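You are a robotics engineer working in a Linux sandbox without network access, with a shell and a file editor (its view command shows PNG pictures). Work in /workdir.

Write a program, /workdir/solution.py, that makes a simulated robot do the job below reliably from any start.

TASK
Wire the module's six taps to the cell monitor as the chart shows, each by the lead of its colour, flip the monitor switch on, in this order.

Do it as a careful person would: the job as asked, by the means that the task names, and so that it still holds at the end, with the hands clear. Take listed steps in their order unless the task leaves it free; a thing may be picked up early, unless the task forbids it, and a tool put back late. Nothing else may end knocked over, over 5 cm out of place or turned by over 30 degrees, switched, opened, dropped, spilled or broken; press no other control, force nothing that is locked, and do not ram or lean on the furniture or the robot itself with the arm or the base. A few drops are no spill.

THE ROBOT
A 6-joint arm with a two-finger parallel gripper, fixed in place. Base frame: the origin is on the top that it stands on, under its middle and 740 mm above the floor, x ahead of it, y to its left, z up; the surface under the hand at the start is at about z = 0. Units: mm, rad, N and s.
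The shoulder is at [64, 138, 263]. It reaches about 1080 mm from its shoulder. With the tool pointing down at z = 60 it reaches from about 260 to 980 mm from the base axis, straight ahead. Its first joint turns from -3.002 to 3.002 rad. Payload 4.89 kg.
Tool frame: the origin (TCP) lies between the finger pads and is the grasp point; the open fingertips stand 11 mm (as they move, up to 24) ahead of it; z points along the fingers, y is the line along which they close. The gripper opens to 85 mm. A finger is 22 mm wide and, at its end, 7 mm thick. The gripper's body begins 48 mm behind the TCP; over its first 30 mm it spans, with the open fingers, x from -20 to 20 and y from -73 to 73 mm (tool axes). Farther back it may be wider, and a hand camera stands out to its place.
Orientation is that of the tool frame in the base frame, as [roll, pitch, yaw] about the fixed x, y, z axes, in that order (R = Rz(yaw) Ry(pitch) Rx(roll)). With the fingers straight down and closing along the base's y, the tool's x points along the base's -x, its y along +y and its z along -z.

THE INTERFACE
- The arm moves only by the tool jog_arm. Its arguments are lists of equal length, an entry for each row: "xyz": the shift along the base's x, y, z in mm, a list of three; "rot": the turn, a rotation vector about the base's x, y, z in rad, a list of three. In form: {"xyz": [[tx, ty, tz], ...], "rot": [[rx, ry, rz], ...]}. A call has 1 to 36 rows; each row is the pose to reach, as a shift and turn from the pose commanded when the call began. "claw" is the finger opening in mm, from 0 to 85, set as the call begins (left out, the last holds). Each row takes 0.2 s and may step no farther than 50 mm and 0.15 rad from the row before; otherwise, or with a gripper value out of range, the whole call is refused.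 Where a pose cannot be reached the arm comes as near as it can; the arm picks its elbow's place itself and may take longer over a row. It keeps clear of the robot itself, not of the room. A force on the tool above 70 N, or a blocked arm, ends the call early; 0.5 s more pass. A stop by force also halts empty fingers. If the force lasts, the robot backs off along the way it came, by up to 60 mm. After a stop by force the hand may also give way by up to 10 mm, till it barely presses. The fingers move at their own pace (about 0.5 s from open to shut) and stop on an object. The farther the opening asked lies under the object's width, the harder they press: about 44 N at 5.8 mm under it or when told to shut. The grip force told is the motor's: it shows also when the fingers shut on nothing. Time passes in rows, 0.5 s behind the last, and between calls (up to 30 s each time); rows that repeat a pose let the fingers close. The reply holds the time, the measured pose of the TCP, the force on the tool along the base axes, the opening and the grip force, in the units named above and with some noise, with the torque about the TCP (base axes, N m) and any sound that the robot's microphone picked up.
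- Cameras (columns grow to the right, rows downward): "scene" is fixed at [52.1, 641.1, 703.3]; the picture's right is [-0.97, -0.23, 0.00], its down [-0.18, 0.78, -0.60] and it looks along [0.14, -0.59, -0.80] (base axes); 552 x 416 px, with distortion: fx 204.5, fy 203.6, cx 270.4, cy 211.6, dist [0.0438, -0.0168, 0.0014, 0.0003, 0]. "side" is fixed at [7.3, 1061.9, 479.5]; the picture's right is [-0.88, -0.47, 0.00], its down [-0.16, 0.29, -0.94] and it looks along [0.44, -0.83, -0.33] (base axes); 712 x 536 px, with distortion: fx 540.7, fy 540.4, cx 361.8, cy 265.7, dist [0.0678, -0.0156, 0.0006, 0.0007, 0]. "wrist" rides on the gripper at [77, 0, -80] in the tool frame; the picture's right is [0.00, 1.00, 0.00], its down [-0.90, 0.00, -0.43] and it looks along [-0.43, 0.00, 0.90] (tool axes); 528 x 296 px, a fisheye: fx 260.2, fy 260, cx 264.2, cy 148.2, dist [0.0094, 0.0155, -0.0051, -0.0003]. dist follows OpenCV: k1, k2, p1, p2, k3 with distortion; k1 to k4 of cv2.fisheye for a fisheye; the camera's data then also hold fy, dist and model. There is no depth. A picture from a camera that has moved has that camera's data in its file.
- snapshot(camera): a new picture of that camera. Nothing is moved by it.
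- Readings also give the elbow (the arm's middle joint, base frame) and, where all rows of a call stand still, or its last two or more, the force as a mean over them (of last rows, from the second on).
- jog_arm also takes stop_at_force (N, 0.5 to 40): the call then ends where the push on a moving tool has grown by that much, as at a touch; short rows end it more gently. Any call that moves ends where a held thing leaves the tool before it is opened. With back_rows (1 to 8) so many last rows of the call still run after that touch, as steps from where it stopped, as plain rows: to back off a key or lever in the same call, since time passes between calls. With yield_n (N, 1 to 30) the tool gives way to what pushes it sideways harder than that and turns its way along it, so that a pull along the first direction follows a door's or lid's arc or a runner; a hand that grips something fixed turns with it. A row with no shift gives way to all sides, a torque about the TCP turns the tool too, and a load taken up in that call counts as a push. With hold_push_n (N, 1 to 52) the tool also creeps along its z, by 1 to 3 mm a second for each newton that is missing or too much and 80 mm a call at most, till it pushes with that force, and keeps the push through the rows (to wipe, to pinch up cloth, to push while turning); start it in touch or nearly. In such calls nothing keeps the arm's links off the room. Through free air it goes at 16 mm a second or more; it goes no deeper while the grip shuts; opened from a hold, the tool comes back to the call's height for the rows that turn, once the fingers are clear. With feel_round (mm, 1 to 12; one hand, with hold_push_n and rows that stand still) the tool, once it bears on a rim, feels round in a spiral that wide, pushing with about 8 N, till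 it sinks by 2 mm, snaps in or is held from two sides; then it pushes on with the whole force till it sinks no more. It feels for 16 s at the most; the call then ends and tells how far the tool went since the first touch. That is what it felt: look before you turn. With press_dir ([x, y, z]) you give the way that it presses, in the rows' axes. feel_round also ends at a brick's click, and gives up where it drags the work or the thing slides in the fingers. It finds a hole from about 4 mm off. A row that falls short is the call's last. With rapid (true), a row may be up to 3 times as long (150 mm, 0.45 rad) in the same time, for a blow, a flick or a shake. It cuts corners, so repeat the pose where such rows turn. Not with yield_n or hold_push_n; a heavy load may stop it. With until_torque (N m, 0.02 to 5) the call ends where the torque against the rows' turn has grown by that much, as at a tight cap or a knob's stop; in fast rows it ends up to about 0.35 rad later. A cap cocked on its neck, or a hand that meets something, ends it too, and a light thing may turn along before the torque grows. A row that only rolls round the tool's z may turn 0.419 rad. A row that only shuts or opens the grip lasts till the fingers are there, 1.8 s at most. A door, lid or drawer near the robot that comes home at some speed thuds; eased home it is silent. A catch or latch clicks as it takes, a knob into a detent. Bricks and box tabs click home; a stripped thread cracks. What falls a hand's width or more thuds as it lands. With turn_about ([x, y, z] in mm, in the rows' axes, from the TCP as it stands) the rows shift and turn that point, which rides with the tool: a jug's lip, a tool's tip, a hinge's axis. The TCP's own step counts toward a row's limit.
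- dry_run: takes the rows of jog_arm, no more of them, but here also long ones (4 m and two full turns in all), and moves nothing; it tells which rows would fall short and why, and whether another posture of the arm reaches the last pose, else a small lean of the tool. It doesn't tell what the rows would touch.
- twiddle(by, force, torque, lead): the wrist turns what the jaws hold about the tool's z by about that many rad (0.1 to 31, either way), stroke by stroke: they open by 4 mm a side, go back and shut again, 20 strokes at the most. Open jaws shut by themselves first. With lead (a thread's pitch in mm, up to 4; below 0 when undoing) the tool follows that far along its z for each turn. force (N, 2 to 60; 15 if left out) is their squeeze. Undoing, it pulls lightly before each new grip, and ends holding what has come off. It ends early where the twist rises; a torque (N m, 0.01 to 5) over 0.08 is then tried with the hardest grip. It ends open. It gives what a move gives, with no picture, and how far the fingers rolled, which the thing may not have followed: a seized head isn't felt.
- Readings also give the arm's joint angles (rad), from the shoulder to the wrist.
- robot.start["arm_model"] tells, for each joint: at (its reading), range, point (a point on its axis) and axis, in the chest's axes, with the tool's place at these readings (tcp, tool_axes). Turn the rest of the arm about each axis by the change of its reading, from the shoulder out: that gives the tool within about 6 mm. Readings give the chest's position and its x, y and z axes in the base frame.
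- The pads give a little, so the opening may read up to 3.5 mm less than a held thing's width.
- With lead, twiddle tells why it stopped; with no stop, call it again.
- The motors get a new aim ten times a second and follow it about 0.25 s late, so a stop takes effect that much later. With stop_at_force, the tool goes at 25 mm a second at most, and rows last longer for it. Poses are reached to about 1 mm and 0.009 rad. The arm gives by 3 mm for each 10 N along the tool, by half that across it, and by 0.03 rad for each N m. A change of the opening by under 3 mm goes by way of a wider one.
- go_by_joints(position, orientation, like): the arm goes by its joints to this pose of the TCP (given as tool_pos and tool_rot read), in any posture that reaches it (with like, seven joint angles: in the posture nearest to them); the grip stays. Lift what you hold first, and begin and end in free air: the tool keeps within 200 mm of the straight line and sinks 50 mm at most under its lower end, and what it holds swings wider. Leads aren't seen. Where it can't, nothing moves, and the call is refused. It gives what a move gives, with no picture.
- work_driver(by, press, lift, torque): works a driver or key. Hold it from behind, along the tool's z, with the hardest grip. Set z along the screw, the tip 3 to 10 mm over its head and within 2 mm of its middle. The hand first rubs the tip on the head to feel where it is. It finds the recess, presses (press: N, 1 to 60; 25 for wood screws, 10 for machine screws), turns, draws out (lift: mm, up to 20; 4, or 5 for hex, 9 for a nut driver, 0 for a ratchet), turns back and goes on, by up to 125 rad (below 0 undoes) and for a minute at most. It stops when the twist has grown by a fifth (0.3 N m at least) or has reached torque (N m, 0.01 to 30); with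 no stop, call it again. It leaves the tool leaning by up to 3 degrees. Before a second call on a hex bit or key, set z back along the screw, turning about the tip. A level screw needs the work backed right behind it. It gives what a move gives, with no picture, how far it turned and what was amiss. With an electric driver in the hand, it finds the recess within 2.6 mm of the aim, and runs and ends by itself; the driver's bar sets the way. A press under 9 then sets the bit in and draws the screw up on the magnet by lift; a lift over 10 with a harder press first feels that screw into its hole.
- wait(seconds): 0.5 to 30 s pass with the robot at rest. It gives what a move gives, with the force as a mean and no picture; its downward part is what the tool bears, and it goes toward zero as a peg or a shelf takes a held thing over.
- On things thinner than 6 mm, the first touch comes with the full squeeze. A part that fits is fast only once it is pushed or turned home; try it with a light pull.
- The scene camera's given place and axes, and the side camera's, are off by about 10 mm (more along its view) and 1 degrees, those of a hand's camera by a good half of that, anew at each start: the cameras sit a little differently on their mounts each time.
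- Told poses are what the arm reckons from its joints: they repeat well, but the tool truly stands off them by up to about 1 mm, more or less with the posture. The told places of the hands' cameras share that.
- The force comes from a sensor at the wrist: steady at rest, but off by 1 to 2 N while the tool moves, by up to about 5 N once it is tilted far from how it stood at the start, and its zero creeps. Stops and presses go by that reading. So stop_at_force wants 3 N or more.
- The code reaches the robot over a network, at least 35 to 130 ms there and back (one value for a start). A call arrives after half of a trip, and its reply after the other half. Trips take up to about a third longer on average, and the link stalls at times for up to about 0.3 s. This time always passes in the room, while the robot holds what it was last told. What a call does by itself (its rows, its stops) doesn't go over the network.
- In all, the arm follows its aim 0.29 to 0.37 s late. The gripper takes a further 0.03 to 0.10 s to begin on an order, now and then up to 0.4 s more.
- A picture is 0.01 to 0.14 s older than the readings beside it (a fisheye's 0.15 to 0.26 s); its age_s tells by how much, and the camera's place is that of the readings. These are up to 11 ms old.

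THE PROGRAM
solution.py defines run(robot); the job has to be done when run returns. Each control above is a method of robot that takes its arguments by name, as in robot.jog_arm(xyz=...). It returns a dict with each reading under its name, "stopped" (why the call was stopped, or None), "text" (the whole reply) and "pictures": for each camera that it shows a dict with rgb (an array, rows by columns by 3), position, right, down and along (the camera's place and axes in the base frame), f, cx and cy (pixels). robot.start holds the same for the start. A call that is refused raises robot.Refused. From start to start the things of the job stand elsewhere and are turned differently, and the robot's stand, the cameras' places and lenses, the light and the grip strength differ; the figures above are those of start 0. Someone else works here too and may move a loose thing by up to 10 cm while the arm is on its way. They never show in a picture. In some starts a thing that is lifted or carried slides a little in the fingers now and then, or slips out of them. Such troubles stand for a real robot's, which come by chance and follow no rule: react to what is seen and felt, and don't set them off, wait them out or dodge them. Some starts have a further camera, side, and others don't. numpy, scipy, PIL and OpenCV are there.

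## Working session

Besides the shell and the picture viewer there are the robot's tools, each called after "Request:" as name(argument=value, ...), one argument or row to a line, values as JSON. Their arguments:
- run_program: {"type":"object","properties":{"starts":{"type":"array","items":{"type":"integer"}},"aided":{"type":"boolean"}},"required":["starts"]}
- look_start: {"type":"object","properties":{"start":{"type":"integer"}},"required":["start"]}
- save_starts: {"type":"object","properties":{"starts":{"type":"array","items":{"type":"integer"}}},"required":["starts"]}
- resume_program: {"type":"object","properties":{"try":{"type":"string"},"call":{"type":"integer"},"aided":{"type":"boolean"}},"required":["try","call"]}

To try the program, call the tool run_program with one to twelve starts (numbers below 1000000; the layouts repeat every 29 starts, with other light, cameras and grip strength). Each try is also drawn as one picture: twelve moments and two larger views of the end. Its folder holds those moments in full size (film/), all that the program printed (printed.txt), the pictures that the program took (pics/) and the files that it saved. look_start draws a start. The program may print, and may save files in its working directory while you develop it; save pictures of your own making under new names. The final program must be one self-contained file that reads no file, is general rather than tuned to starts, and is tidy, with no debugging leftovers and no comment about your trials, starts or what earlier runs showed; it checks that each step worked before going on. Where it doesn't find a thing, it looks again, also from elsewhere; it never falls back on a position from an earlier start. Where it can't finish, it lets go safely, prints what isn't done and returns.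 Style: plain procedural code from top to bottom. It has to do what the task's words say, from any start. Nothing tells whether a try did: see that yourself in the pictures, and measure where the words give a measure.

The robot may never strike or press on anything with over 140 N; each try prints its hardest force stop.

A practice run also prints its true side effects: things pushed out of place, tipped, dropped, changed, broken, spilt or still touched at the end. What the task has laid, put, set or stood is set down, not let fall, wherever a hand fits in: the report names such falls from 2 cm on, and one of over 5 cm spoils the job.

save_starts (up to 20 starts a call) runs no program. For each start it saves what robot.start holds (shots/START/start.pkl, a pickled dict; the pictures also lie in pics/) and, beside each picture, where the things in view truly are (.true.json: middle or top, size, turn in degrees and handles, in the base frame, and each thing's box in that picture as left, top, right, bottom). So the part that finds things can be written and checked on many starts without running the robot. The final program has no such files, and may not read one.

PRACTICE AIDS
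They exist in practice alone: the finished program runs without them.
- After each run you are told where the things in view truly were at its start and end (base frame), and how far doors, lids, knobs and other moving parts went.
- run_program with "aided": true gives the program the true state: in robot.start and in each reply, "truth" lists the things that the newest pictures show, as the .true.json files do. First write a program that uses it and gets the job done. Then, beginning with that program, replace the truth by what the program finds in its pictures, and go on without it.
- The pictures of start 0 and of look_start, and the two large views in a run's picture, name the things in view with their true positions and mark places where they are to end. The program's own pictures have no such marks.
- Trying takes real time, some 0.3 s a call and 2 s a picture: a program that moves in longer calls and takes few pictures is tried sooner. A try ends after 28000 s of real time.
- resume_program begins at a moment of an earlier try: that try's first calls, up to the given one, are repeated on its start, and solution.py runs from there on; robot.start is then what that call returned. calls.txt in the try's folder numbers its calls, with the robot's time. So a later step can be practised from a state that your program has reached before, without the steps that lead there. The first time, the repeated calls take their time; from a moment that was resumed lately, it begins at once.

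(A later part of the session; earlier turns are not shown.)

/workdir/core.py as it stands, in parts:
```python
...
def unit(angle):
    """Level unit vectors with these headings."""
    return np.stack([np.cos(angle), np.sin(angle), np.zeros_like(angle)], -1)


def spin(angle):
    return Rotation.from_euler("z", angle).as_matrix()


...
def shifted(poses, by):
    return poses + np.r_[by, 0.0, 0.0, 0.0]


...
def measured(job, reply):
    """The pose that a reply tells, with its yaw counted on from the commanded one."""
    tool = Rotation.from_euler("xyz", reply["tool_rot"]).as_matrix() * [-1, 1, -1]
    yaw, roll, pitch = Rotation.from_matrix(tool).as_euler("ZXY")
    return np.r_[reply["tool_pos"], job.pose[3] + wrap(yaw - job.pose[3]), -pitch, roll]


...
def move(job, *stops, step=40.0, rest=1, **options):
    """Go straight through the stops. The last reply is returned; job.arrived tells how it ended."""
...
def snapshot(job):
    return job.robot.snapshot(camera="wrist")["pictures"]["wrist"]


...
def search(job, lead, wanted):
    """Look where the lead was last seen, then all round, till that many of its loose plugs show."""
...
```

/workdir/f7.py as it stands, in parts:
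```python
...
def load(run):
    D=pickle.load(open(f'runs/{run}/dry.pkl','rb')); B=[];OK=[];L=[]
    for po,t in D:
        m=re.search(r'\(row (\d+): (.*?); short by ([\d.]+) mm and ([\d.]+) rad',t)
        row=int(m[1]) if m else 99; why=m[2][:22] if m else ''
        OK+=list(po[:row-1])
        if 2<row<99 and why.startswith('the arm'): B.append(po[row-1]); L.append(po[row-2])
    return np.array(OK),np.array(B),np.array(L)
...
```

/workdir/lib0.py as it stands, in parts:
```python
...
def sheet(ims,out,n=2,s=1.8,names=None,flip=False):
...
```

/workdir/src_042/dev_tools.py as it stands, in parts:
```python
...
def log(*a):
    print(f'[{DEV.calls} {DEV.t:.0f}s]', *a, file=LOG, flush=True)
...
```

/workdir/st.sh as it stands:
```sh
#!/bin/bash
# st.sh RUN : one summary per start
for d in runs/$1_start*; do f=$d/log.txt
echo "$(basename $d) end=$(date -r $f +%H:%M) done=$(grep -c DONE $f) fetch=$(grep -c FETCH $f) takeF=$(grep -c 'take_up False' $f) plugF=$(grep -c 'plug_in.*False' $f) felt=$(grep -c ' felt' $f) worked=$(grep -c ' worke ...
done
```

```bash
cd /workdir; ./st.sh 042; grep -B5 -A2 limit runs/042_start164/log.txt | cut -c1-130; awk '/search green/{f=1} f' runs/042_start152/log.txt | grep -v -e before -e drawn -e drift | cut -c1-122 | head -100
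```

```text
042_start145 end=12:42 done=1 fetch=3 takeF=2 plugF=1 felt=1 worked=2 noroute=3 oor=0 
042_start147 end=12:35 done=1 fetch=2 takeF=0 plugF=0 felt=1 worked=1 noroute=0 oor=0 
042_start148 end=12:35 done=1 fetch=0 takeF=0 plugF=0 felt=2 worked=3 noroute=0 oor=0 
042_start149 end=12:34 done=1 fetch=0 takeF=0 plugF=0 felt=1 worked=3 noroute=0 oor=0 
042_start150 end=12:33 done=1 fetch=0 takeF=0 plugF=0 felt=2 worked=4 noroute=1 oor=0 
042_start152 end=13:25 done=0 fetch=3 takeF=1 plugF=1 felt=1 worked=0 noroute=27 oor=0 [1516 2864s] Unfinished: the green lead could not be plugged in
042_start155 end=12:38 done=1 fetch=2 takeF=0 plugF=0 felt=3 worked=18 noroute=1 oor=0 
042_start158 end=12:38 done=1 fetch=3 takeF=1 plugF=0 felt=0 worked=0 noroute=0 oor=0 
042_start162 end=12:31 done=1 fetch=0 takeF=0 plugF=0 felt=0 worked=1 noroute=0 oor=0 
042_start164 end=12:32 done=1 fetch=0 takeF=0 plugF=0 felt=0 worked=3 noroute=1 oor=0 
042_start168 end=12:49 done=1 fetch=0 takeF=4 plugF=1 felt=3 worked=21 noroute=2 oor=0 
042_start172 end=12:42 done=1 fetch=3 takeF=1 plugF=0 felt=1 worked=1 noroute=0 oor=0 
[94 156s]    ground 8.3 10.0
[97 161s]  take_up True gap 11.1
[97 161s]    drawn [ 15.33 450.54  61.51] 0.0
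[102 171s]    before [-19.3   0.1  -0.6] F [1. 0. 0.] gap 11.1 
[103 174s]    pushed [ 0.9 -1.3 -1.5] F [ 2. -1. -3.] gap 11.1 
[104 176s]     ['stopped in row 8: the force on the tool passed its limit at 70 N (the readings are from af']
[104 176s]    home 2.3 4.2 False
[106 180s]    drift [-0.3  0.2 -0.5 -0.1 -0.1 -0.1]
[358 748s] search green [([25.2, -163.1, 90.5], 0.88), ([65.3, -163.1, 89.9], 0.87)] truth 
[362 754s]  hover ([65.6, -162.7, 89.9], 0.86, 'd', 24, 'ypr', [0.0, 0.0, 0.0], 'cost', 8.5, '', '')
[364 760s]    ground 8.0 7.7
[369 767s]  take_up True gap 11.6
[375 780s]    pushed [ 1.2 -0.  -0.6] F [11. -1. -2.] gap 11.6 
[376 782s]    home -20.8 12.0 True
[378 786s]  plug_in ('monitor', 5) True roll 50
[381 791s] search green [([38.1, -168.4, 19.2], 0.87)] truth 
[385 797s]  hover ([38.6, -167.4, 20.4], 0.88, 'd', 22, 'ypr', [-0.0, 3.0, 8.0], 'cost', 3.9, '', '')
[387 802s]    ground 7.6 9.7
[392 810s]  take_up True gap 11.6
[400 849s]    pushed [-11.   -0.8   0.4] F [ 1. -0.  1.] gap 11.2 
[401 855s]     ['stopped in row 3: the held thing left the tool; the commanded pose is now the measured one']
[401 855s]    felt [1.  0.5 6.8] F [0. 0. 1.] gap 0.0 
[403 859s]  plug_in ('module', 5) False roll 0
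[419 877s]    follow 0.767045 [-7.89 -0.78  0.2  -0.93] [ 0.46  0.05  0.23 -0.29] False
[455 932s] search green [] truth 
[458 945s]    no route [ -10.8 -111.2    0.2] [71.32  0.    0.    0.87]
[458 945s]  REGRIP ('monitor', 5) 0.0 False 16.0
[458 945s]  pull_out ('monitor', 5) True
[494 1002s] search green [] truth 
[497 1015s]    no route [ -10.8 -111.2    0.2] [71.32  0.    0.    0.87]
[497 1015s]  REGRIP ('monitor', 5) 0.0 False 16.0
[497 1015s]  pull_out ('monitor', 5) True
[533 1072s] search green [] truth 
[536 1085s]    no route [ -10.8 -111.2    0.2] [71.32  0.    0.    0.87]
[536 1085s]  REGRIP ('monitor', 5) 0.0 False 16.0
[536 1085s]  pull_out ('monitor', 5) True
[572 1142s] search green [] truth 
[575 1155s]    no route [ -10.8 -111.2    0.2] [71.32  0.    0.    0.87]
[575 1155s]  REGRIP ('monitor', 5) 0.0 False 16.0
[575 1155s]  pull_out ('monitor', 5) True
[611 1212s] search green [] truth 
[614 1225s]    no route [ -10.8 -111.2    0.2] [71.32  0.    0.    0.87]
[614 1225s]  REGRIP ('monitor', 5) 0.0 False 15.6
[614 1225s]  pull_out ('monitor', 5) True
[650 1283s] search green [] truth 
[653 1296s]    no route [ -10.8 -111.2    0.2] [71.32  0.    0.    0.87]
[653 1296s]  REGRIP ('monitor', 5) 0.0 False 16.0
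[653 1296s]  pull_out ('monitor', 5) True
[689 1354s] search green [] truth 
[692 1367s]    no route [ -10.8 -111.2    0.2] [71.32  0.    0.    0.87]
[692 1367s]  REGRIP ('monitor', 5) 0.0 False 16.0
[692 1367s]  pull_out ('monitor', 5) True
[728 1426s] search green [] truth 
[731 1439s]    no route [ -10.8 -111.2    0.2] [71.32  0.    0.    0.87]
[731 1439s]  REGRIP ('monitor', 5) 0.0 False 16.0
[731 1439s]  pull_out ('monitor', 5) True
[767 1497s] search green [] truth 
[770 1510s]    no route [ -10.8 -111.2    0.2] [71.32  0.    0.    0.87]
[770 1510s]  REGRIP ('monitor', 5) 0.0 False 15.6
[770 1510s]  pull_out ('monitor', 5) True
[806 1568s] search green [] truth 
[812 1586s]  REGRIP ('monitor', 5) 0.0 False 16.0
[812 1586s]  pull_out ('monitor', 5) True
[848 1644s] search green [] truth 
[851 1657s]    no route [ -10.8 -111.2    0.2] [71.32  0.    0.    0.87]
[851 1657s]  REGRIP ('monitor', 5) 0.0 False 16.0
[851 1657s]  pull_out ('monitor', 5) True
[887 1715s] search green [] truth 
[890 1728s]    no route [ -10.8 -111.2    0.2] [71.32  0.    0.    0.87]
[890 1728s]  REGRIP ('monitor', 5) 0.0 False 16.0
[890 1728s]  pull_out ('monitor', 5) True
[926 1786s] search green [] truth 
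[929 1799s]    no route [ -10.8 -111.2    0.2] [71.32  0.    0.    0.87]
[929 1799s]  REGRIP ('monitor', 5) 0.0 False 16.0
[929 1799s]  pull_out ('monitor', 5) True
[965 1855s] search green [] truth 
[968 1868s]    no route [ -10.8 -111.2    0.2] [71.32  0.    0.    0.87]
[968 1868s]  REGRIP ('monitor', 5) 0.0 False 16.0
[968 1868s]  pull_out ('monitor', 5) True
[1004 1926s] search green [] truth 
[1007 1939s]    no route [ -10.8 -111.2    0.2] [71.32  0.    0.    0.87]
[1007 1939s]  REGRIP ('monitor', 5) 0.0 False 16.0
[1007 1939s]  pull_out ('monitor', 5) True
[1043 1997s] search green [] truth 
[1046 2010s]    no route [ -10.8 -111.2    0.2] [71.32  0.    0.    0.87]
[1046 2010s]  REGRIP ('monitor', 5) 0.0 False 15.6
[1046 2010s]  pull_out ('monitor', 5) True
[1082 2068s] search green [] truth 
[1085 2081s]    no route [ -10.8 -111.2    0.2] [71.32  0.    0.    0.87]
[1085 2081s]  REGRIP ('monitor', 5) 0.0 False 16.0
[1085 2081s]  pull_out ('monitor', 5) True
[1121 2139s] search green [] truth 
[1124 2152s]    no route [ -10.8 -111.2    0.2] [71.32  0.    0.    0.87]
[1124 2152s]  REGRIP ('monitor', 5) 0.0 False 16.0
[1124 2152s]  pull_out ('monitor', 5) True
[1160 2209s] search green [] truth 
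[1163 2222s]    no route [ -10.8 -111.2    0.2] [71.32  0.    0.    0.87]
[1163 2222s]  REGRIP ('monitor', 5) 0.0 False 16.0
[1163 2222s]  pull_out ('monitor', 5) True
[1199 2281s] search green [] truth 
[1202 2294s]    no route [ -10.8 -111.2    0.2] [71.32  0.    0.    0.87]
[1202 2294s]  REGRIP ('monitor', 5) 0.0 False 16.0
[1202 2294s]  pull_out ('monitor', 5) True
[1238 2352s] search green [] truth 
[1241 2364s]    no route [ -10.8 -111.2    0.2] [71.32  0.    0.    0.87]
[1241 2364s]  REGRIP ('monitor', 5) 0.0 False 16.0
[1241 2364s]  pull_out ('monitor', 5) True
[1277 2422s] search green [] truth 
```

```bash
cd /workdir; cat > g5.py <<'E'
from e1 import *
S=pickle.load(open('runs/042_start152/shots.pkl','rb'))
print([s['call'] for s in S if 395<s['call']<460])
a=[s for s in S if s['call'] in (399,406,416)]+[S[-1]]
sheet([s['pic']['rgb'] for s in a],'v.png',s=1.4)
E
python g5.py; grep "^\[39[2-9]\|^\[40" runs/042_start152/log.txt | cut -c1-140
cat > x12.py <<'E'
def test(job):
    ahead=unit(job.panels['monitor'][3]); p0=job.pose.copy(); L=lambda v: (np.array(v)@spin(job.panels['monitor'][3])).round(1)
    for k in range(1,13):
        r=move(job, shifted(job.pose, ahead), rest=2); m=measured(job,r)
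        log(k, L(m[:3]-p0[:3]), np.degrees(m[3:]-p0[3:]).round(1), 'F', L(r['contact_force']), L(r['ft_torque']), r['finger_gap'], r['finger_force'], (r['stopped'] or '')[:60])
        if not job.arrived or np.linalg.norm(r['contact_force'])>55: break
    snapshot(job)
E
python mkres.py 042_start164 103 x12.py
```

```text
[399, 407, 410, 413, 416, 419, 422, 425, 428, 431, 434, 437, 440, 443, 446, 449, 452, 455]
[392 810s]  take_up True gap 11.6
[394 839s]    drawn [-149.01  309.12   95.  ] 0.0
[399 846s]    before [-19.3  -0.5   0.2] F [ 0. -0.  1.] gap 11.2 
[400 849s]    pushed [-11.   -0.8   0.4] F [ 1. -0.  1.] gap 11.2 
[401 855s]     ['stopped in row 3: the held thing left the tool; the commanded pose is now the measured one']
[401 855s]    felt [1.  0.5 6.8] F [0. 0. 1.] gap 0.0 
[403 859s]  plug_in ('module', 5) False roll 0
```

View /workdir/v.png

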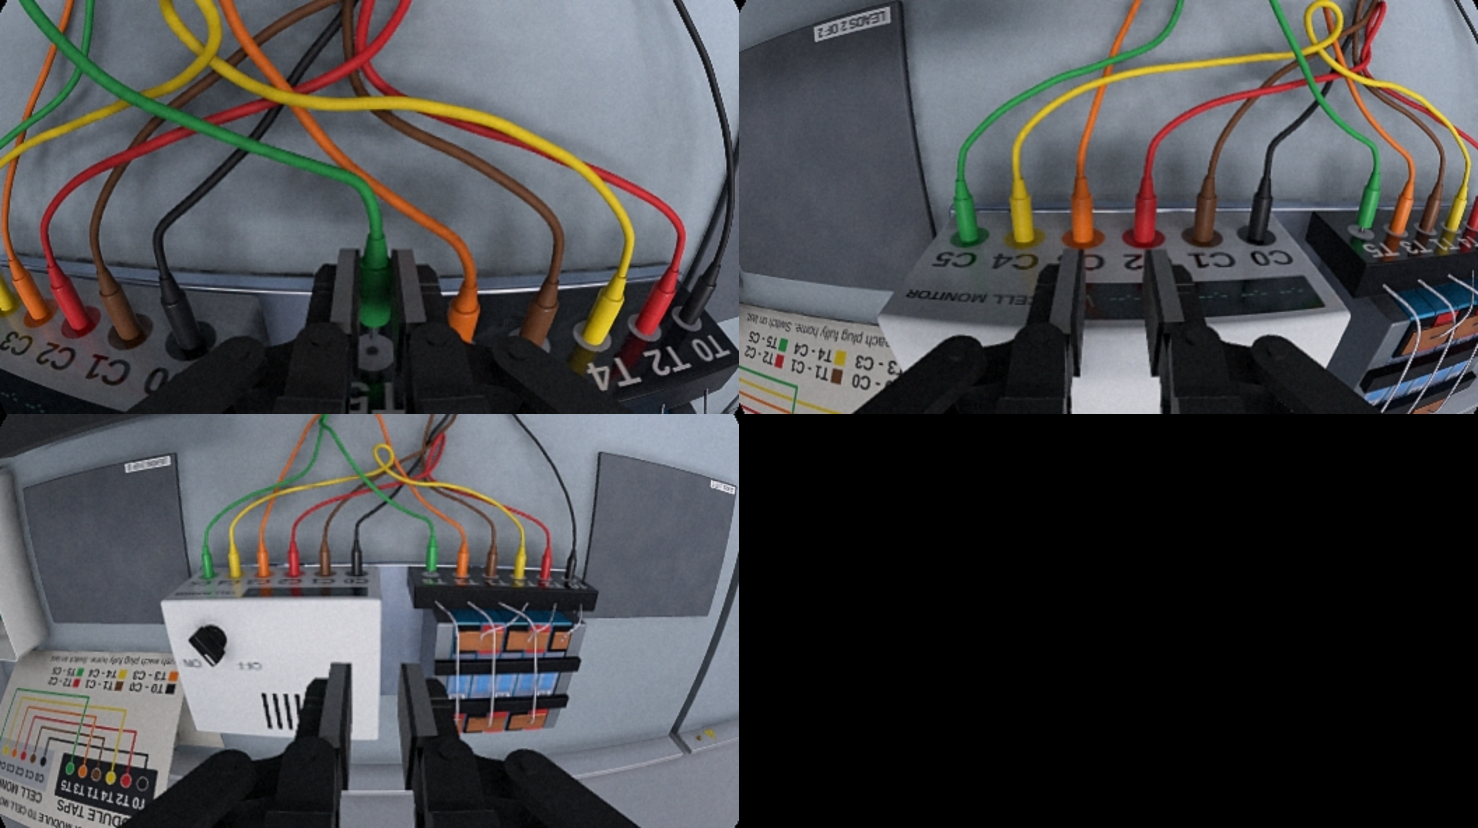

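Request:
resume_program(
  try="042_start164",
  call=103,
)

```text
start 164: the program ran to its end; ended at 189 s after 12 calls; force stops 1, the hardest at 70 N; side effects: sl brown lead a is still touched; picture: runs/043_start164/film.png
truly, at the start (base frame, mm): black lead middle [599.0, 275.0, 10.0]; black plug middle [492.0, 187.0, 14.0], turned 138.0 degrees; black plug middle [522.0, 160.0, 14.0], turned 138.0 degrees; brown lead middle [706.0, 178.0, 10.0]; brown plug middle [599.0, 90.0, 14.0], turned 138.0 degrees; brown plug middle [629.0, 63.0, 14.0], turned 138.0 degrees; red lead middle [653.0, 226.0, 10.0]; red plug middle [546.0, 138.0, 14.0], turned 138.0 degrees; red plug middle [575.0, 111.0, 14.0], turned 138.0 degrees; orange lead middle [36.0, -405.0, 10.0]; orange plug middle [119.0, -294.0, 14.0], turned -45.0 degrees; orange plug middle [147.0, -322.0, 14.0], turned -45.0 degrees; yellow lead middle [-15.0, -354.0, 10.0]; yellow plug middle [68.0, -243.0, 14.0], turned -45.0 degrees; yellow plug middle [96.0, -272.0, 14.0], turned -45.0 degrees; green lead middle [87.0, -456.0, 10.0]
truly, at the end (base frame, mm): black lead middle [334.0, 38.0, 24.0]; black plug middle [327.0, -136.0, 50.0], turned -135.0 degrees; black plug middle [504.0, 40.0, 50.0], turned -135.0 degrees; brown lead middle [288.0, -16.0, 36.0]; brown plug middle [303.0, -160.0, 50.0], turned 46.0 degrees; brown plug middle [432.0, -32.0, 50.0], turned -135.0 degrees; red lead middle [653.0, 226.0, 10.0]; red plug middle [546.0, 138.0, 14.0], turned 138.0 degrees; red plug middle [574.0, 111.0, 14.0], turned 138.0 degrees; orange lead middle [36.0, -405.0, 10.0]; orange plug middle [119.0, -294.0, 14.0], turned -45.0 degrees; orange plug middle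 [147.0, -322.0, 14.0], turned -45.0 degrees; yellow lead middle [-15.0, -354.0, 10.0]; yellow plug middle [68.0, -243.0, 14.0], turned -45.0 degrees; yellow plug middle [96.0, -272.0, 14.0], turned -45.0 degrees; green lead middle [87.0, -456.0, 10.0]
```

```bash
cd /workdir; cut -c1-200 runs/043_start164/log.txt; cat runs/042_*/log.txt | grep "   home" | awk '{print $5, $6}' | sort -n | awk '{printf "%s%s ", $1, ($2=="True"?"T":"")}'; echo; cat runs/042_*/log.txt | grep -h contrast | cut -d'[' -f3 | tr -d '],' | tr ' ' '\n' | sort -n | uniq -c | awk '{printf "%s:%s ",$2,$1}'; echo; cat runs/042_*/log.txt | grep drift | sed 's/.*drift \[//; s/\]//' | awk '{m=sqrt($1^2+$2^2+$3^2); print int(m)}' | sort -n | uniq -c | awk '{printf "%s:%s ",$2,$1}'; grep -h REGRIP runs/042_start1{45,47,48,49,50,55,58,62,64,68,72}/log.txt
```

```text
[104 176s] 1 [-0.1 -0.   0.1] [ 0.2  0.3 -0.1] F [-1.8 -3.7 -1.7] [-0.   0.1 -0.1] 11.1 22.2 
[105 177s] 2 [-0.1  0.1  0.2] [ 0.2  0.2 -0.1] F [-4.4 -3.5 -1.1] [-0.1  0.2 -0.2] 11.1 21.7 
[106 178s] 3 [-0.1  0.1  0.2] [ 0.2  0.2 -0.1] F [-4.8 -3.4 -0.7] [-0.   0.2 -0.2] 11.1 21.7 
[107 180s] 4 [-0.1  0.1  0.2] [ 0.2  0.1 -0.2] F [-7.6 -3.8 -0.1] [-0.   0.2 -0.2] 11.1 22.4 
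[108 181s] 5 [0.1 0.1 0.3] [ 0.2 -0.1 -0.2] F [-10.5  -3.9   0.9] [-0.   0.2 -0.2] 11.1 21.4 
[109 182s] 6 [0.1 0.1 0.3] [ 0.3 -0.2 -0.2] F [-13.6  -3.9   1.3] [-0.1  0.2 -0.2] 11.7 21.8 
[110 184s] 7 [0.5 0.2 0.1] [ 0.3 -0.4 -0.2] F [-16.3  -4.    1.8] [-0.1  0.3 -0.2] 11.7 21.6 
[111 185s] 8 [ 1.6 -0.1  0. ] [ 0.3 -0.4 -0.2] F [-16.8  -4.3   1.9] [-0.1  0.3 -0.2] 11.7 22.2 
[112 186s] 9 [2.8 0.1 0. ] [ 0.3 -0.4 -0.2] F [-17.7  -4.3   2.1] [-0.1  0.3 -0.2] 11.7 22.3 
[113 187s] 10 [4.2 0.  0.5] [0.4 0.5 0.1] F [-12.4  -7.   -5.2] [-0.1  0.2 -0.2] 11.7 22.0 
[114 189s]     ['stopped in row 3: the force on the tool passed its limit at 70 N (the readings are from af']
[114 189s] 11 [5.6 0.2 1.7] [0.5 1.5 0.6] F [ -2.1 -10.3 -10. ] [-0.5  0.8 -0.5] 11.7 21.5 stopped in row 3: the force on the tool passed its limit at 
-0.2 -0.1 -0.1 -0.1 -0.1 -0.1 -0.1 -0.1 -0.1 -0.1 -0.1 -0.1 -0.1 -0.1 -0.0 -0.0 -0.0 0.0 0.0 0.0 0.0 0.0 0.0 0.0 0.0 0.0 0.0 0.0 0.0 0.0 0.1 0.1 0.1 0.1 0.1 0.1 0.1 0.1 0.1 0.1 0.1 0.1 0.1 0.1 0.1 0.1 0.1 0.1 0.1 0.1 0.1 0.1 0.1 0.1 0.1 0.1 0.1 0.1 0.1 0.1 0.1 0.1 0.1 0.1 0.1 0.1 0.1 0.1 0.1 0.1 0.1 0.1 0.2 0.2 0.2 0.2 0.2 0.2 0.2 0.2 0.2 0.2 0.2 0.2 0.2 0.2 0.2 0.2 0.3 0.3 0.3 0.3 0.3 0.3 0.3 0.3 0.3 0.3 0.4 0.4 0.4 0.4 0.4 0.4 0.4 0.4 0.4 0.4 0.5 0.5 0.5 0.5 0.5 0.6 0.6 0.6 0.6 0.6 0.7 0.7 0.8 0.9 1.0 1.1 1.1 1.3 1.5 1.6 1.6 1.9 2.0 2.4 4.2 4.2 4.3 4.9 4.9 5.3 5.4 5.4 5.6 6.1 12.0T 12.0T 12.0T 12.0T 12.0T 12.0T 12.0T 12.0T 12.0T 
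-3.0:1 -2.0:1 -1.75:2 -1.5:7 -1.25:6 -1.0:11 -0.75:21 -0.5:20 -0.25:32 0.0:14 0.25:7 0.5:2 0.75:1 1.25:1 1.75:1 2.5:1 2.75:1 3.25:1 3.75:1 4.0:1 4.5:2 4.75:1 5.25:1 5.5:1 6.0:1 6.25:1 6.75:2 7.0:1 7.5:1 8.5:1 8.75:1 9.5:1 
0:71 1:73 2:4 3:1 4:3 [282 529s]  REGRIP ('monitor', 3) 0.0 True 11.6
[417 843s]  REGRIP ('module', 0) 7.0 True 11.2
[425 866s]  REGRIP ('monitor', 0) 1.25 True 11.5
[433 886s]  REGRIP ('module', 1) 4.5 True 11.2
[441 902s]  REGRIP ('module', 2) 6.0 True 11.2
[449 920s]  REGRIP ('module', 3) 2.75 True 11.5
[457 936s]  REGRIP ('module', 4) 5.25 True 11.5
[465 953s]  REGRIP ('module', 5) 2.5 True 11.5
```

```bash
cd /workdir; grep -l REGRIP runs/042_*/log.txt; grep -h follow runs/04[2]_*/log.txt | cut -c1-110;  f=$(grep -l "REGRIP ('module', 0)" runs/042_*/log.txt); echo $f; head -1 $f; awk '/follow/{f=1} f' $f | grep -v -e drift | cut -c1-120 | head -32
```

```text
runs/042_start152/log.txt
runs/042_start168/log.txt
runs/042_start172/log.txt
[252 532s]    follow 0.7975575 [ 2.58 -0.04  0.6  -0.67] [ 1.6  -0.54  0.44 -0.23] False
[504 1033s]    follow 0.7985317 [ 2.58 -0.04  0.6  -0.67] [ 1.06 -0.68 -0.08 -0.7 ] False
[403 824s]    follow 0.77569175 [-11.15  -3.01  -0.02  -1.3 ] [-11.15  -3.01  -0.    -1.3 ] False
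[333 729s]    follow 0.8187823 [-3.37  4.3   0.28 -0.32] [ 0.19 -0.89  0.21 -0.59] False
[350 746s]    follow 0.82370746 [-4.4  -3.92  0.17  0.9 ] [0.23 0.19 0.13 0.95] False
[372 770s]    follow 0.8155878 [-2.51  8.16  0.05 -0.38] [ 0.03 -0.23  0.02 -0.06] False
[419 877s]    follow 0.767045 [-7.89 -0.78  0.2  -0.93] [ 0.46  0.05  0.23 -0.29] False
[451 903s]    follow 0.8150661 [-1.25  3.9  -0.08 -0.45] [-0.66  0.05 -0.46  0.04] False
[422 881s]    follow 0.77690315 [-3.59  0.14  0.03 -1.06] [-0.44  0.28 -0.08 -0.19] False
[351 753s]    follow 0.82229924 [ 1.57 -7.82  0.39 -0.16] [ 0.49 -0.49  0.54  0.38] False
[350 715s]    follow 0.80012214 [-0.94  7.79 -0.67  0.06] [ 0.69  0.06 -0.58  0.47] False
[423 819s]    follow 0.81425256 [0.12 5.37 0.21 0.15] [ 0.47 -0.25  0.27  0.63] False
[609 1214s]    follow 0.81092536 [0.12 5.37 0.21 0.15] [ 0.34 -0.25  0.09  0.35] False
[394 812s]    follow 0.7756555 [ -2.06 -10.16   0.57   0.3 ] [-0.52 -0.09  0.19 -1.55] True
runs/042_start172/log.txt
[24 30s] monitor [339.71 148.07  49.43   0.7 ] [  3.7  250.01  49.5 ]
[394 812s]    follow 0.7756555 [ -2.06 -10.16   0.57   0.3 ] [-0.52 -0.09  0.19 -1.55] True
[397 815s]    contrast [1.75, 0.5, -0.25, -1.5, -1.75, -3.0]
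[400 817s]    contrast [1.25]
[403 820s]    contrast [3.25]
[406 823s]    contrast [8.75, 5.5, 6.75, 4.0, 6.25, 3.75]
[409 826s]    contrast [7.0, 4.5, 6.0, 2.75, 5.25, 2.5]
[412 829s]    contrast [9.5, 6.75, 8.5, 4.75, 7.5, 4.5]
[417 843s]  REGRIP ('module', 0) 7.0 True 11.2
[418 844s]    home -0.3 0.4 False
[425 866s]  REGRIP ('monitor', 0) 1.25 True 11.5
[426 868s]    home -0.5 0.4 False
[433 886s]  REGRIP ('module', 1) 4.5 True 11.2
[434 888s]    home -1.4 0.3 False
[441 902s]  REGRIP ('module', 2) 6.0 True 11.2
[442 904s]    home -1.4 0.5 False
[449 920s]  REGRIP ('module', 3) 2.75 True 11.5
[450 921s]    home -2.5 0.5 False
[457 936s]  REGRIP ('module', 4) 5.25 True 11.5
[458 937s]    home -1.4 -0.2 False
[465 953s]  REGRIP ('module', 5) 2.5 True 11.5
[466 955s]    home -2.1 0.4 False
[471 962s]    knob 29.999999999999996
[477 978s]     ['heard: click', 'stopped in row 27: the torque grew by the amount asked; the commanded pose is now the m
[477 978s]    turn [-1.7  1.7  0.2] F [-0. -0.  1.] gap 11.9  -34.0 [-0.02, -0.09, 0.36] {'click', 'heard', 'snap'}
[482 983s]    knob -28.0
[482 983s] DONE {'click', 'heard', 'snap'}
```

```bash
cd /workdir; for s in 145 168; do echo == $s; grep -B22 -A14 "plug_in.*False" runs/042_start$s/log.txt | grep -v -e drift -e drawn | cut -c1-125; done
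```

```text
== 145
[168 360s]    home -4.8 1.0 False
[170 365s]  plug_in ('monitor', 2) True roll -30
[176 375s] search orange [([-9.3, -163.1, 90.7], 0.92), ([-49.4, -163.3, 91.3], 0.91)] truth 
[187 394s]  hover ([-9.5, -162.3, 91.3], 0.9, 'd', 22, 'ypr', [-0.0, 3.0, 0.0], 'cost', 2.5, '', 'FLIP')
[189 400s]    ground 7.8 8.8
[194 407s]  take_up True gap 11.5
[199 416s]    before [-20.   -0.1   0.7] F [0. 0. 0.] gap 11.5 
[200 420s]    pushed [1.7 0.7 0.1] F [ 1.  1. -1.] gap 11.5 
[201 422s]    home -18.3 12.0 True
[203 426s]  plug_in ('monitor', 3) True roll 0
[213 440s] search orange [([-45.7, -158.6, 62.5], 0.92)] truth 
[217 446s]  hover ([-46.0, -158.6, 63.1], 0.9, 'd', 19, 'ypr', [0.0, 7.0, 0.0], 'cost', 3.6, '', '')
[219 451s]    ground 10.5 7.8
[220 452s]    ground 9.8 7.8
[225 460s]  take_up True gap 11.5
[232 497s]    before [-19.4  -0.4   0.3] F [0. 0. 0.] gap 11.5 
[233 500s]    pushed [-6.6 -0.2 -0.6] F [ 1.  1. -0.] gap 11.2 
[234 510s]     ['stopped in row 3: the held thing left the tool; the commanded pose is now the measured one']
[234 510s]    felt [-0.9 -8.3  6.7] F [-0. -0.  3.] gap 0.0 
[236 514s]  plug_in ('module', 3) False roll 0
[252 532s]    follow 0.7975575 [ 2.58 -0.04  0.6  -0.67] [ 1.6  -0.54  0.44 -0.23] False
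[255 537s] search orange [([-126.1, 148.6, 83.4], 0.61)] truth 
[266 555s]  hover None
[266 555s]  take_up False gap 31.8
[282 576s] search orange [([-121.5, 141.9, -80.4], 0.56)] truth 
[286 581s]  hover None
[286 581s]  take_up False gap 19.9
[295 590s] search orange [([-122.2, 141.8, -81.5], 0.55)] truth 
[302 614s]  hover ([-122.2, 141.8, -81.5], 0.55, 'd', 82, 'ypr', [-7.0, 12.0, 0.0], 'cost', 7.7, 'FETCH', '')
[304 618s]    ground -0.2 8.0
[309 626s]  take_up True gap 3.1
[311 634s]    no route [-140.   283.  -103.5] [63.6  -1.81  0.21  0.  ]
[313 636s]    no route [-142.3  297.8 -103.5] [63.6  -1.81  0.21  0.  ]
[315 638s]    no route [-165.3  300.2  -88.5] [63.6  -1.55  0.21  0.  ]
== 168
[353 688s] search orange [([53.0, -201.3, -27.5], 0.89)] truth 
[364 708s]  hover ([52.8, -201.3, -23.9], 0.89, 'd', 16, 'ypr', [-0.0, 7.0, 0.0], 'cost', 9.8, '', 'FLIP')
[366 713s]    ground 11.5 10.4
[367 714s]    ground 11.5 10.4
[372 722s]  take_up True gap 11.6
[377 731s]    before [-20.1   0.4   0.1] F [-0.  0.  1.] gap 11.6 
[378 733s]    pushed [-12.    0.9   0.8] F [-2. -0.  0.] gap 11.6 
[379 740s]    felt [-4.7  1.7  3.3] F [-1.  0.  0.] gap 11.6 
[381 742s]    worked [-0.8  1.6  3. ] F [-10.  -1.   3.] gap 11.6 
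[382 744s]    worked [2.  1.7 1.1] F [-18.  -0.   3.] gap 11.6 
[383 746s]    worked [1.9 1.6 1. ] F [-19.  -1.   9.] gap 11.6 
[384 748s]    worked [ 2.   1.9 -0.7] F [-18.  -1.   9.] gap 11.6 
[385 750s]    worked [ 1.9  2.1 -3.1] F [-18.  -1.  10.] gap 11.6 
[386 751s]    worked [ 1.9  2.2 -5. ] F [-18.  -2.   9.] gap 11.6 
[387 753s]    worked [ 2.   2.1 -5. ] F [-19.   1.   3.] gap 11.6 
[388 755s]    worked [ 2.1  2.1 -4.9] F [-18.  -1.  -4.] gap 11.6 
[389 757s]    worked [ 2.1  2.1 -4.9] F [-18.  -1. -10.] gap 11.6 
[390 758s]    worked [ 2.3  2.1 -2.4] F [-18.  -1. -10.] gap 11.6 
[391 760s]    worked [ 2.4  2.1 -0.5] F [-18.  -0.  -9.] gap 11.6 
[392 762s]    worked [2.6 2.1 1.7] F [-18.   0. -10.] gap 11.6 
[393 764s]    worked [2.4 2.1 3.5] F [-18.  -1. -10.] gap 11.6 
[394 766s]  plug_in ('monitor', 3) False roll 0
[401 790s]  set_down [  13.2 -216.6  -38.9]
[423 819s]    follow 0.81425256 [0.12 5.37 0.21 0.15] [ 0.47 -0.25  0.27  0.63] False
[429 825s] search orange [([12.2, -213.8, -44.0], 0.92)] truth 
[440 844s]  hover ([12.2, -214.0, -42.3], 0.9, 'd', 22, 'ypr', [0.0, 3.0, 0.0], 'cost', 1.7, '', 'FLIP')
[442 850s]    ground 7.5 9.3
[447 858s]  take_up True gap 11.2
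[452 866s]    before [-18.7  -0.1  -0.1] F [-0.  0.  0.] gap 11.2 
[453 869s]    pushed [-4.9 -0.1  0.7] F [-1. -0.  1.] gap 11.2 
[454 870s]    worked [-3.9  0.2  1.2] F [-19.  -1.   3.] gap 11.2 
[455 872s]    worked [-2.1  0.1 -0.8] F [-16.  -0.   4.] gap 11.2 
[456 874s]    worked [ 1.9 -0.1 -2. ] F [-18.  -2.   5.] gap 11.2 
[457 875s]    home -0.7 0.9 False
```

```bash
cd /workdir; cat > g6.py <<'E'
import glob,re,numpy as np
rows=[]
for f in sorted(glob.glob('runs/03[239]_*/log.txt')+glob.glob('runs/042_*/log.txt')):
    if 'start98' in f: continue
    cur=None
    for l in open(f):
        m=re.search(r'(pushed|felt|worked) \[([^\]]*)\] F \[([^\]]*)\] gap (\S+)',l)
        if m:
            v=[float(x) for x in m[2].split()]
            if m[1]=='pushed': cur=dict(run=f[5:-8],p=v,felt=[],w=[],g=m[4],note='')
            else: cur['felt' if m[1]=='felt' else 'w'].append(v)
        elif cur and 'stopped' in l: cur['note']+=l.split(': ',1)[1][:22]+';'
        elif cur and 'plug_in' in l:
            cur['ok']='True' in l
            if cur['felt'] or cur['w']: rows.append(cur)
            cur=None
for r in sorted(rows,key=lambda r:r['p'][0]):
    if r['p'][0]<-4.5: print(r['run'][:3]+r['run'][9:],r['p'][0],'|',*r['felt'],'|',len(r['w']),r['w'][-1] if r['w'] else '','' if r['ok'] else 'FAIL',r['note'])
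E
python g6.py
```

```text
03266 -18.5 | [-13.1, -4.3, 4.8] [7.3, -7.2, -0.3] | 13 [10.5, -6.8, 3.5] FAIL the force on the tool ;the force on the tool ;
03393 -16.3 | [-10.8, 0.3, 3.6] | 3 [-3.4, 0.4, -0.3]  
039132 -16.2 | [-9.1, -0.2, 2.5] | 3 [-1.5, -0.7, -1.5]  
039136 -16.0 | [-6.8, 1.4, 0.3] | 1 [-3.0, 1.3, -0.1]  
039131 -15.7 | [-9.8, 0.4, 3.2] | 3 [-0.9, 0.2, -1.0]  
03397 -15.3 | [-9.1, 0.8, 2.2] | 3 [-0.9, 0.8, -1.2]  
03392 -15.1 | [-9.3, 0.4, 2.3] | 3 [-2.6, 0.7, -1.8]  
03266 -15.0 | [-9.5, 1.2, 2.0] | 3 [-2.4, 0.7, -1.9]  
039130 -14.9 | [-6.2, 1.8, 1.7] | 1 [-1.6, 2.3, 1.4]  
039144 -14.5 | [-7.9, -1.3, 1.2] | 3 [-2.5, -0.3, -2.9]  
039130 -14.4 | [-9.1, 1.3, 3.3] | 3 [-0.4, 1.2, -1.1]  
03274 -14.3 | [-6.5, -0.4, 1.8] | 1 [-1.9, -0.7, 1.2]  
03274 -14.3 | [-5.4, -0.7, 1.2] | 1 [-0.7, -1.0, 0.3]  
039126 -14.3 | [-8.8, -0.2, 1.4] | 3 [-1.6, -0.2, -1.9]  
042155 -14.2 | [-5.5, -0.9, -3.8] | 1 [-0.4, -0.8, -3.7]  
03272 -14.1 | [-6.4, 1.2, 1.2] | 2 [0.6, -0.3, -1.3]  
039136 -14.1 | [-8.5, 1.0, 3.1] | 4 [0.6, 1.4, -1.7]  
042149 -14.1 | [-5.0, 0.8, 0.5] | 1 [-0.5, 1.5, 0.6]  
03230 -13.8 | [-8.0, -1.6, 0.9] | 3 [-1.7, -0.7, -2.9]  
03274 -13.5 | [-5.4, -1.0, 1.1] | 1 [-0.8, -0.9, 0.8]  
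033112 -13.5 | [-7.2, -2.4, 2.7] | 4 [0.9, -1.0, -2.3]  
042168 -13.3 | [-9.2, -3.6, 6.7] [-8.1, -3.9, 4.7] | 5 [1.9, -0.2, 0.5]  
039129 -13.2 | [-6.5, -0.8, -3.8] | 4 [1.3, -0.7, -1.1]  
039132 -13.2 | [-4.7, -0.6, 0.4] | 1 [-0.6, -0.5, 0.1]  
042172 -13.1 | [-4.8, 0.7, 1.6] | 1 [-0.3, 1.3, 1.0]  
033114 -13.0 | [-4.9, 0.4, -2.3] | 3 [1.4, 0.2, -0.8]  
039129 -13.0 | [-6.2, 0.1, 1.8] | 4 [1.8, -0.7, -3.9]  
039125 -12.9 | [-0.9, 1.3, -0.0] | 1 [1.7, 0.2, -0.3]  
039130 -12.9 | [-3.9, 1.4, 1.1] | 1 [0.5, 1.7, 0.9]  
03266 -12.6 | [-3.8, 0.9, 0.8] | 1 [-0.5, 0.9, -0.0]  
03274 -12.6 | [-3.9, -2.5, 1.5] | 1 [0.2, -1.4, 0.8]  
042150 -12.6 | [-3.1, -0.9, 0.2] | 1 [0.4, 0.0, -0.6]  
03397 -12.5 | [-4.5, 1.0, 0.8] | 1 [0.5, 1.0, 0.7]  
039129 -12.5 | [-9.0, -3.4, 2.9] | 12 [-3.7, 0.7, 0.8] FAIL 
03275 -12.4 | [-5.6, 1.5, 1.6] | 2 [0.3, 0.4, 0.6]  
03276 -12.4 | [-3.0, 1.7, -2.4] | 1 [0.4, 0.1, -2.7]  
033114 -12.4 | [-3.1, 0.2, -0.8] | 1 [1.0, 0.4, -0.8]  
039129 -12.4 | [-3.4, 0.6, -0.4] | 1 [0.1, -0.3, -1.1]  
033114 -12.3 | [-3.1, 0.4, -0.6] | 1 [1.1, 0.3, -0.6]  
039127 -12.2 | [-2.1, 2.0, 0.1] | 1 [2.7, 2.8, 0.3]  
039130 -12.1 | [-3.3, 0.5, 1.1] | 1 [0.6, 1.3, 0.1]  
042147 -12.1 | [-3.4, 0.9, 1.0] | 1 [-0.1, 0.7, 0.3]  
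039122 -12.0 | [-2.7, 0.1, 0.7] | 1 [0.5, 0.1, -1.2]  
042148 -12.0 | [-4.4, -0.5, 0.8] | 1 [0.3, -0.7, 0.2]  
042168 -12.0 | [-4.7, 1.7, 3.3] | 13 [2.4, 2.1, 3.5] FAIL 
039130 -11.8 | [-3.1, 2.1, 0.1] | 1 [0.8, 1.3, 0.2]  
042155 -11.8 | [-5.1, -0.2, 1.4] | 2 [1.5, -1.0, -0.9]  
03258 -11.7 | [-4.3, -2.3, 0.7] | 2 [0.8, -1.1, -2.3]  
03392 -11.6 | [-0.3, 0.2, 0.4] | 0   
03393 -11.5 | [-2.7, -0.6, -2.3] | 1 [0.7, -0.9, -2.1]  
042148 -11.5 | [-2.8, -1.1, -0.4] | 1 [1.7, -1.4, -0.9]  
039122 -11.4 | [1.6, -0.4, -1.1] | 1 [2.6, -1.2, -1.6]  
039130 -11.4 | [-2.2, 1.7, 0.6] | 1 [1.9, 1.3, 0.3]  
042155 -11.4 | [-6.1, -0.8, -0.5] | 13 [2.5, -1.2, -3.4]  
039132 -11.2 | [-3.6, 0.1, 1.2] | 1 [-0.3, -0.3, 0.2]  
039125 -11.1 | [-5.0, 0.3, 0.7] | 3 [2.6, -0.1, -3.5]  
042152 -11.0 | [1.0, 0.5, 6.8] | 0  FAIL the held thing left th;
039127 -10.6 | [-4.1, 0.9, 2.5] | 2 [2.5, 0.7, -0.4]  
039124 -10.4 | [-2.8, -0.9, -3.1] | 1 [1.9, -0.6, -3.6]  
03392 -9.8 | [-1.6, -0.1, 1.6] | 0   
039141 -7.7 | [-5.8, -1.1, -2.1] | 2 [-0.4, -0.6, -2.8]  
033101 -6.8 | [-5.0, 2.5, -1.5] | 1 [-1.0, 1.5, -2.3]  
03396 -6.6 | [-5.9, -0.3, -0.6] | 12 [-0.3, -0.3, -1.6]  
042145 -6.6 | [-0.9, -8.3, 6.7] | 0  FAIL the held thing left th;
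039126 -6.4 | [-5.8, -0.6, -4.9] | 1 [-1.0, 0.0, -4.6]  
042150 -6.3 | [-2.6, 1.4, -5.0] | 3 [1.9, 0.4, -4.9]  
03274 -5.3 | | 1 [-1.8, -0.6, -2.1]  
042168 -4.9 | | 3 [1.9, -0.1, -2.0]  
042164 -4.7 | | 3 [4.2, -0.9, -4.1]  
042148 -4.6 | | 1 [-1.0, -0.5, 0.4]  
```

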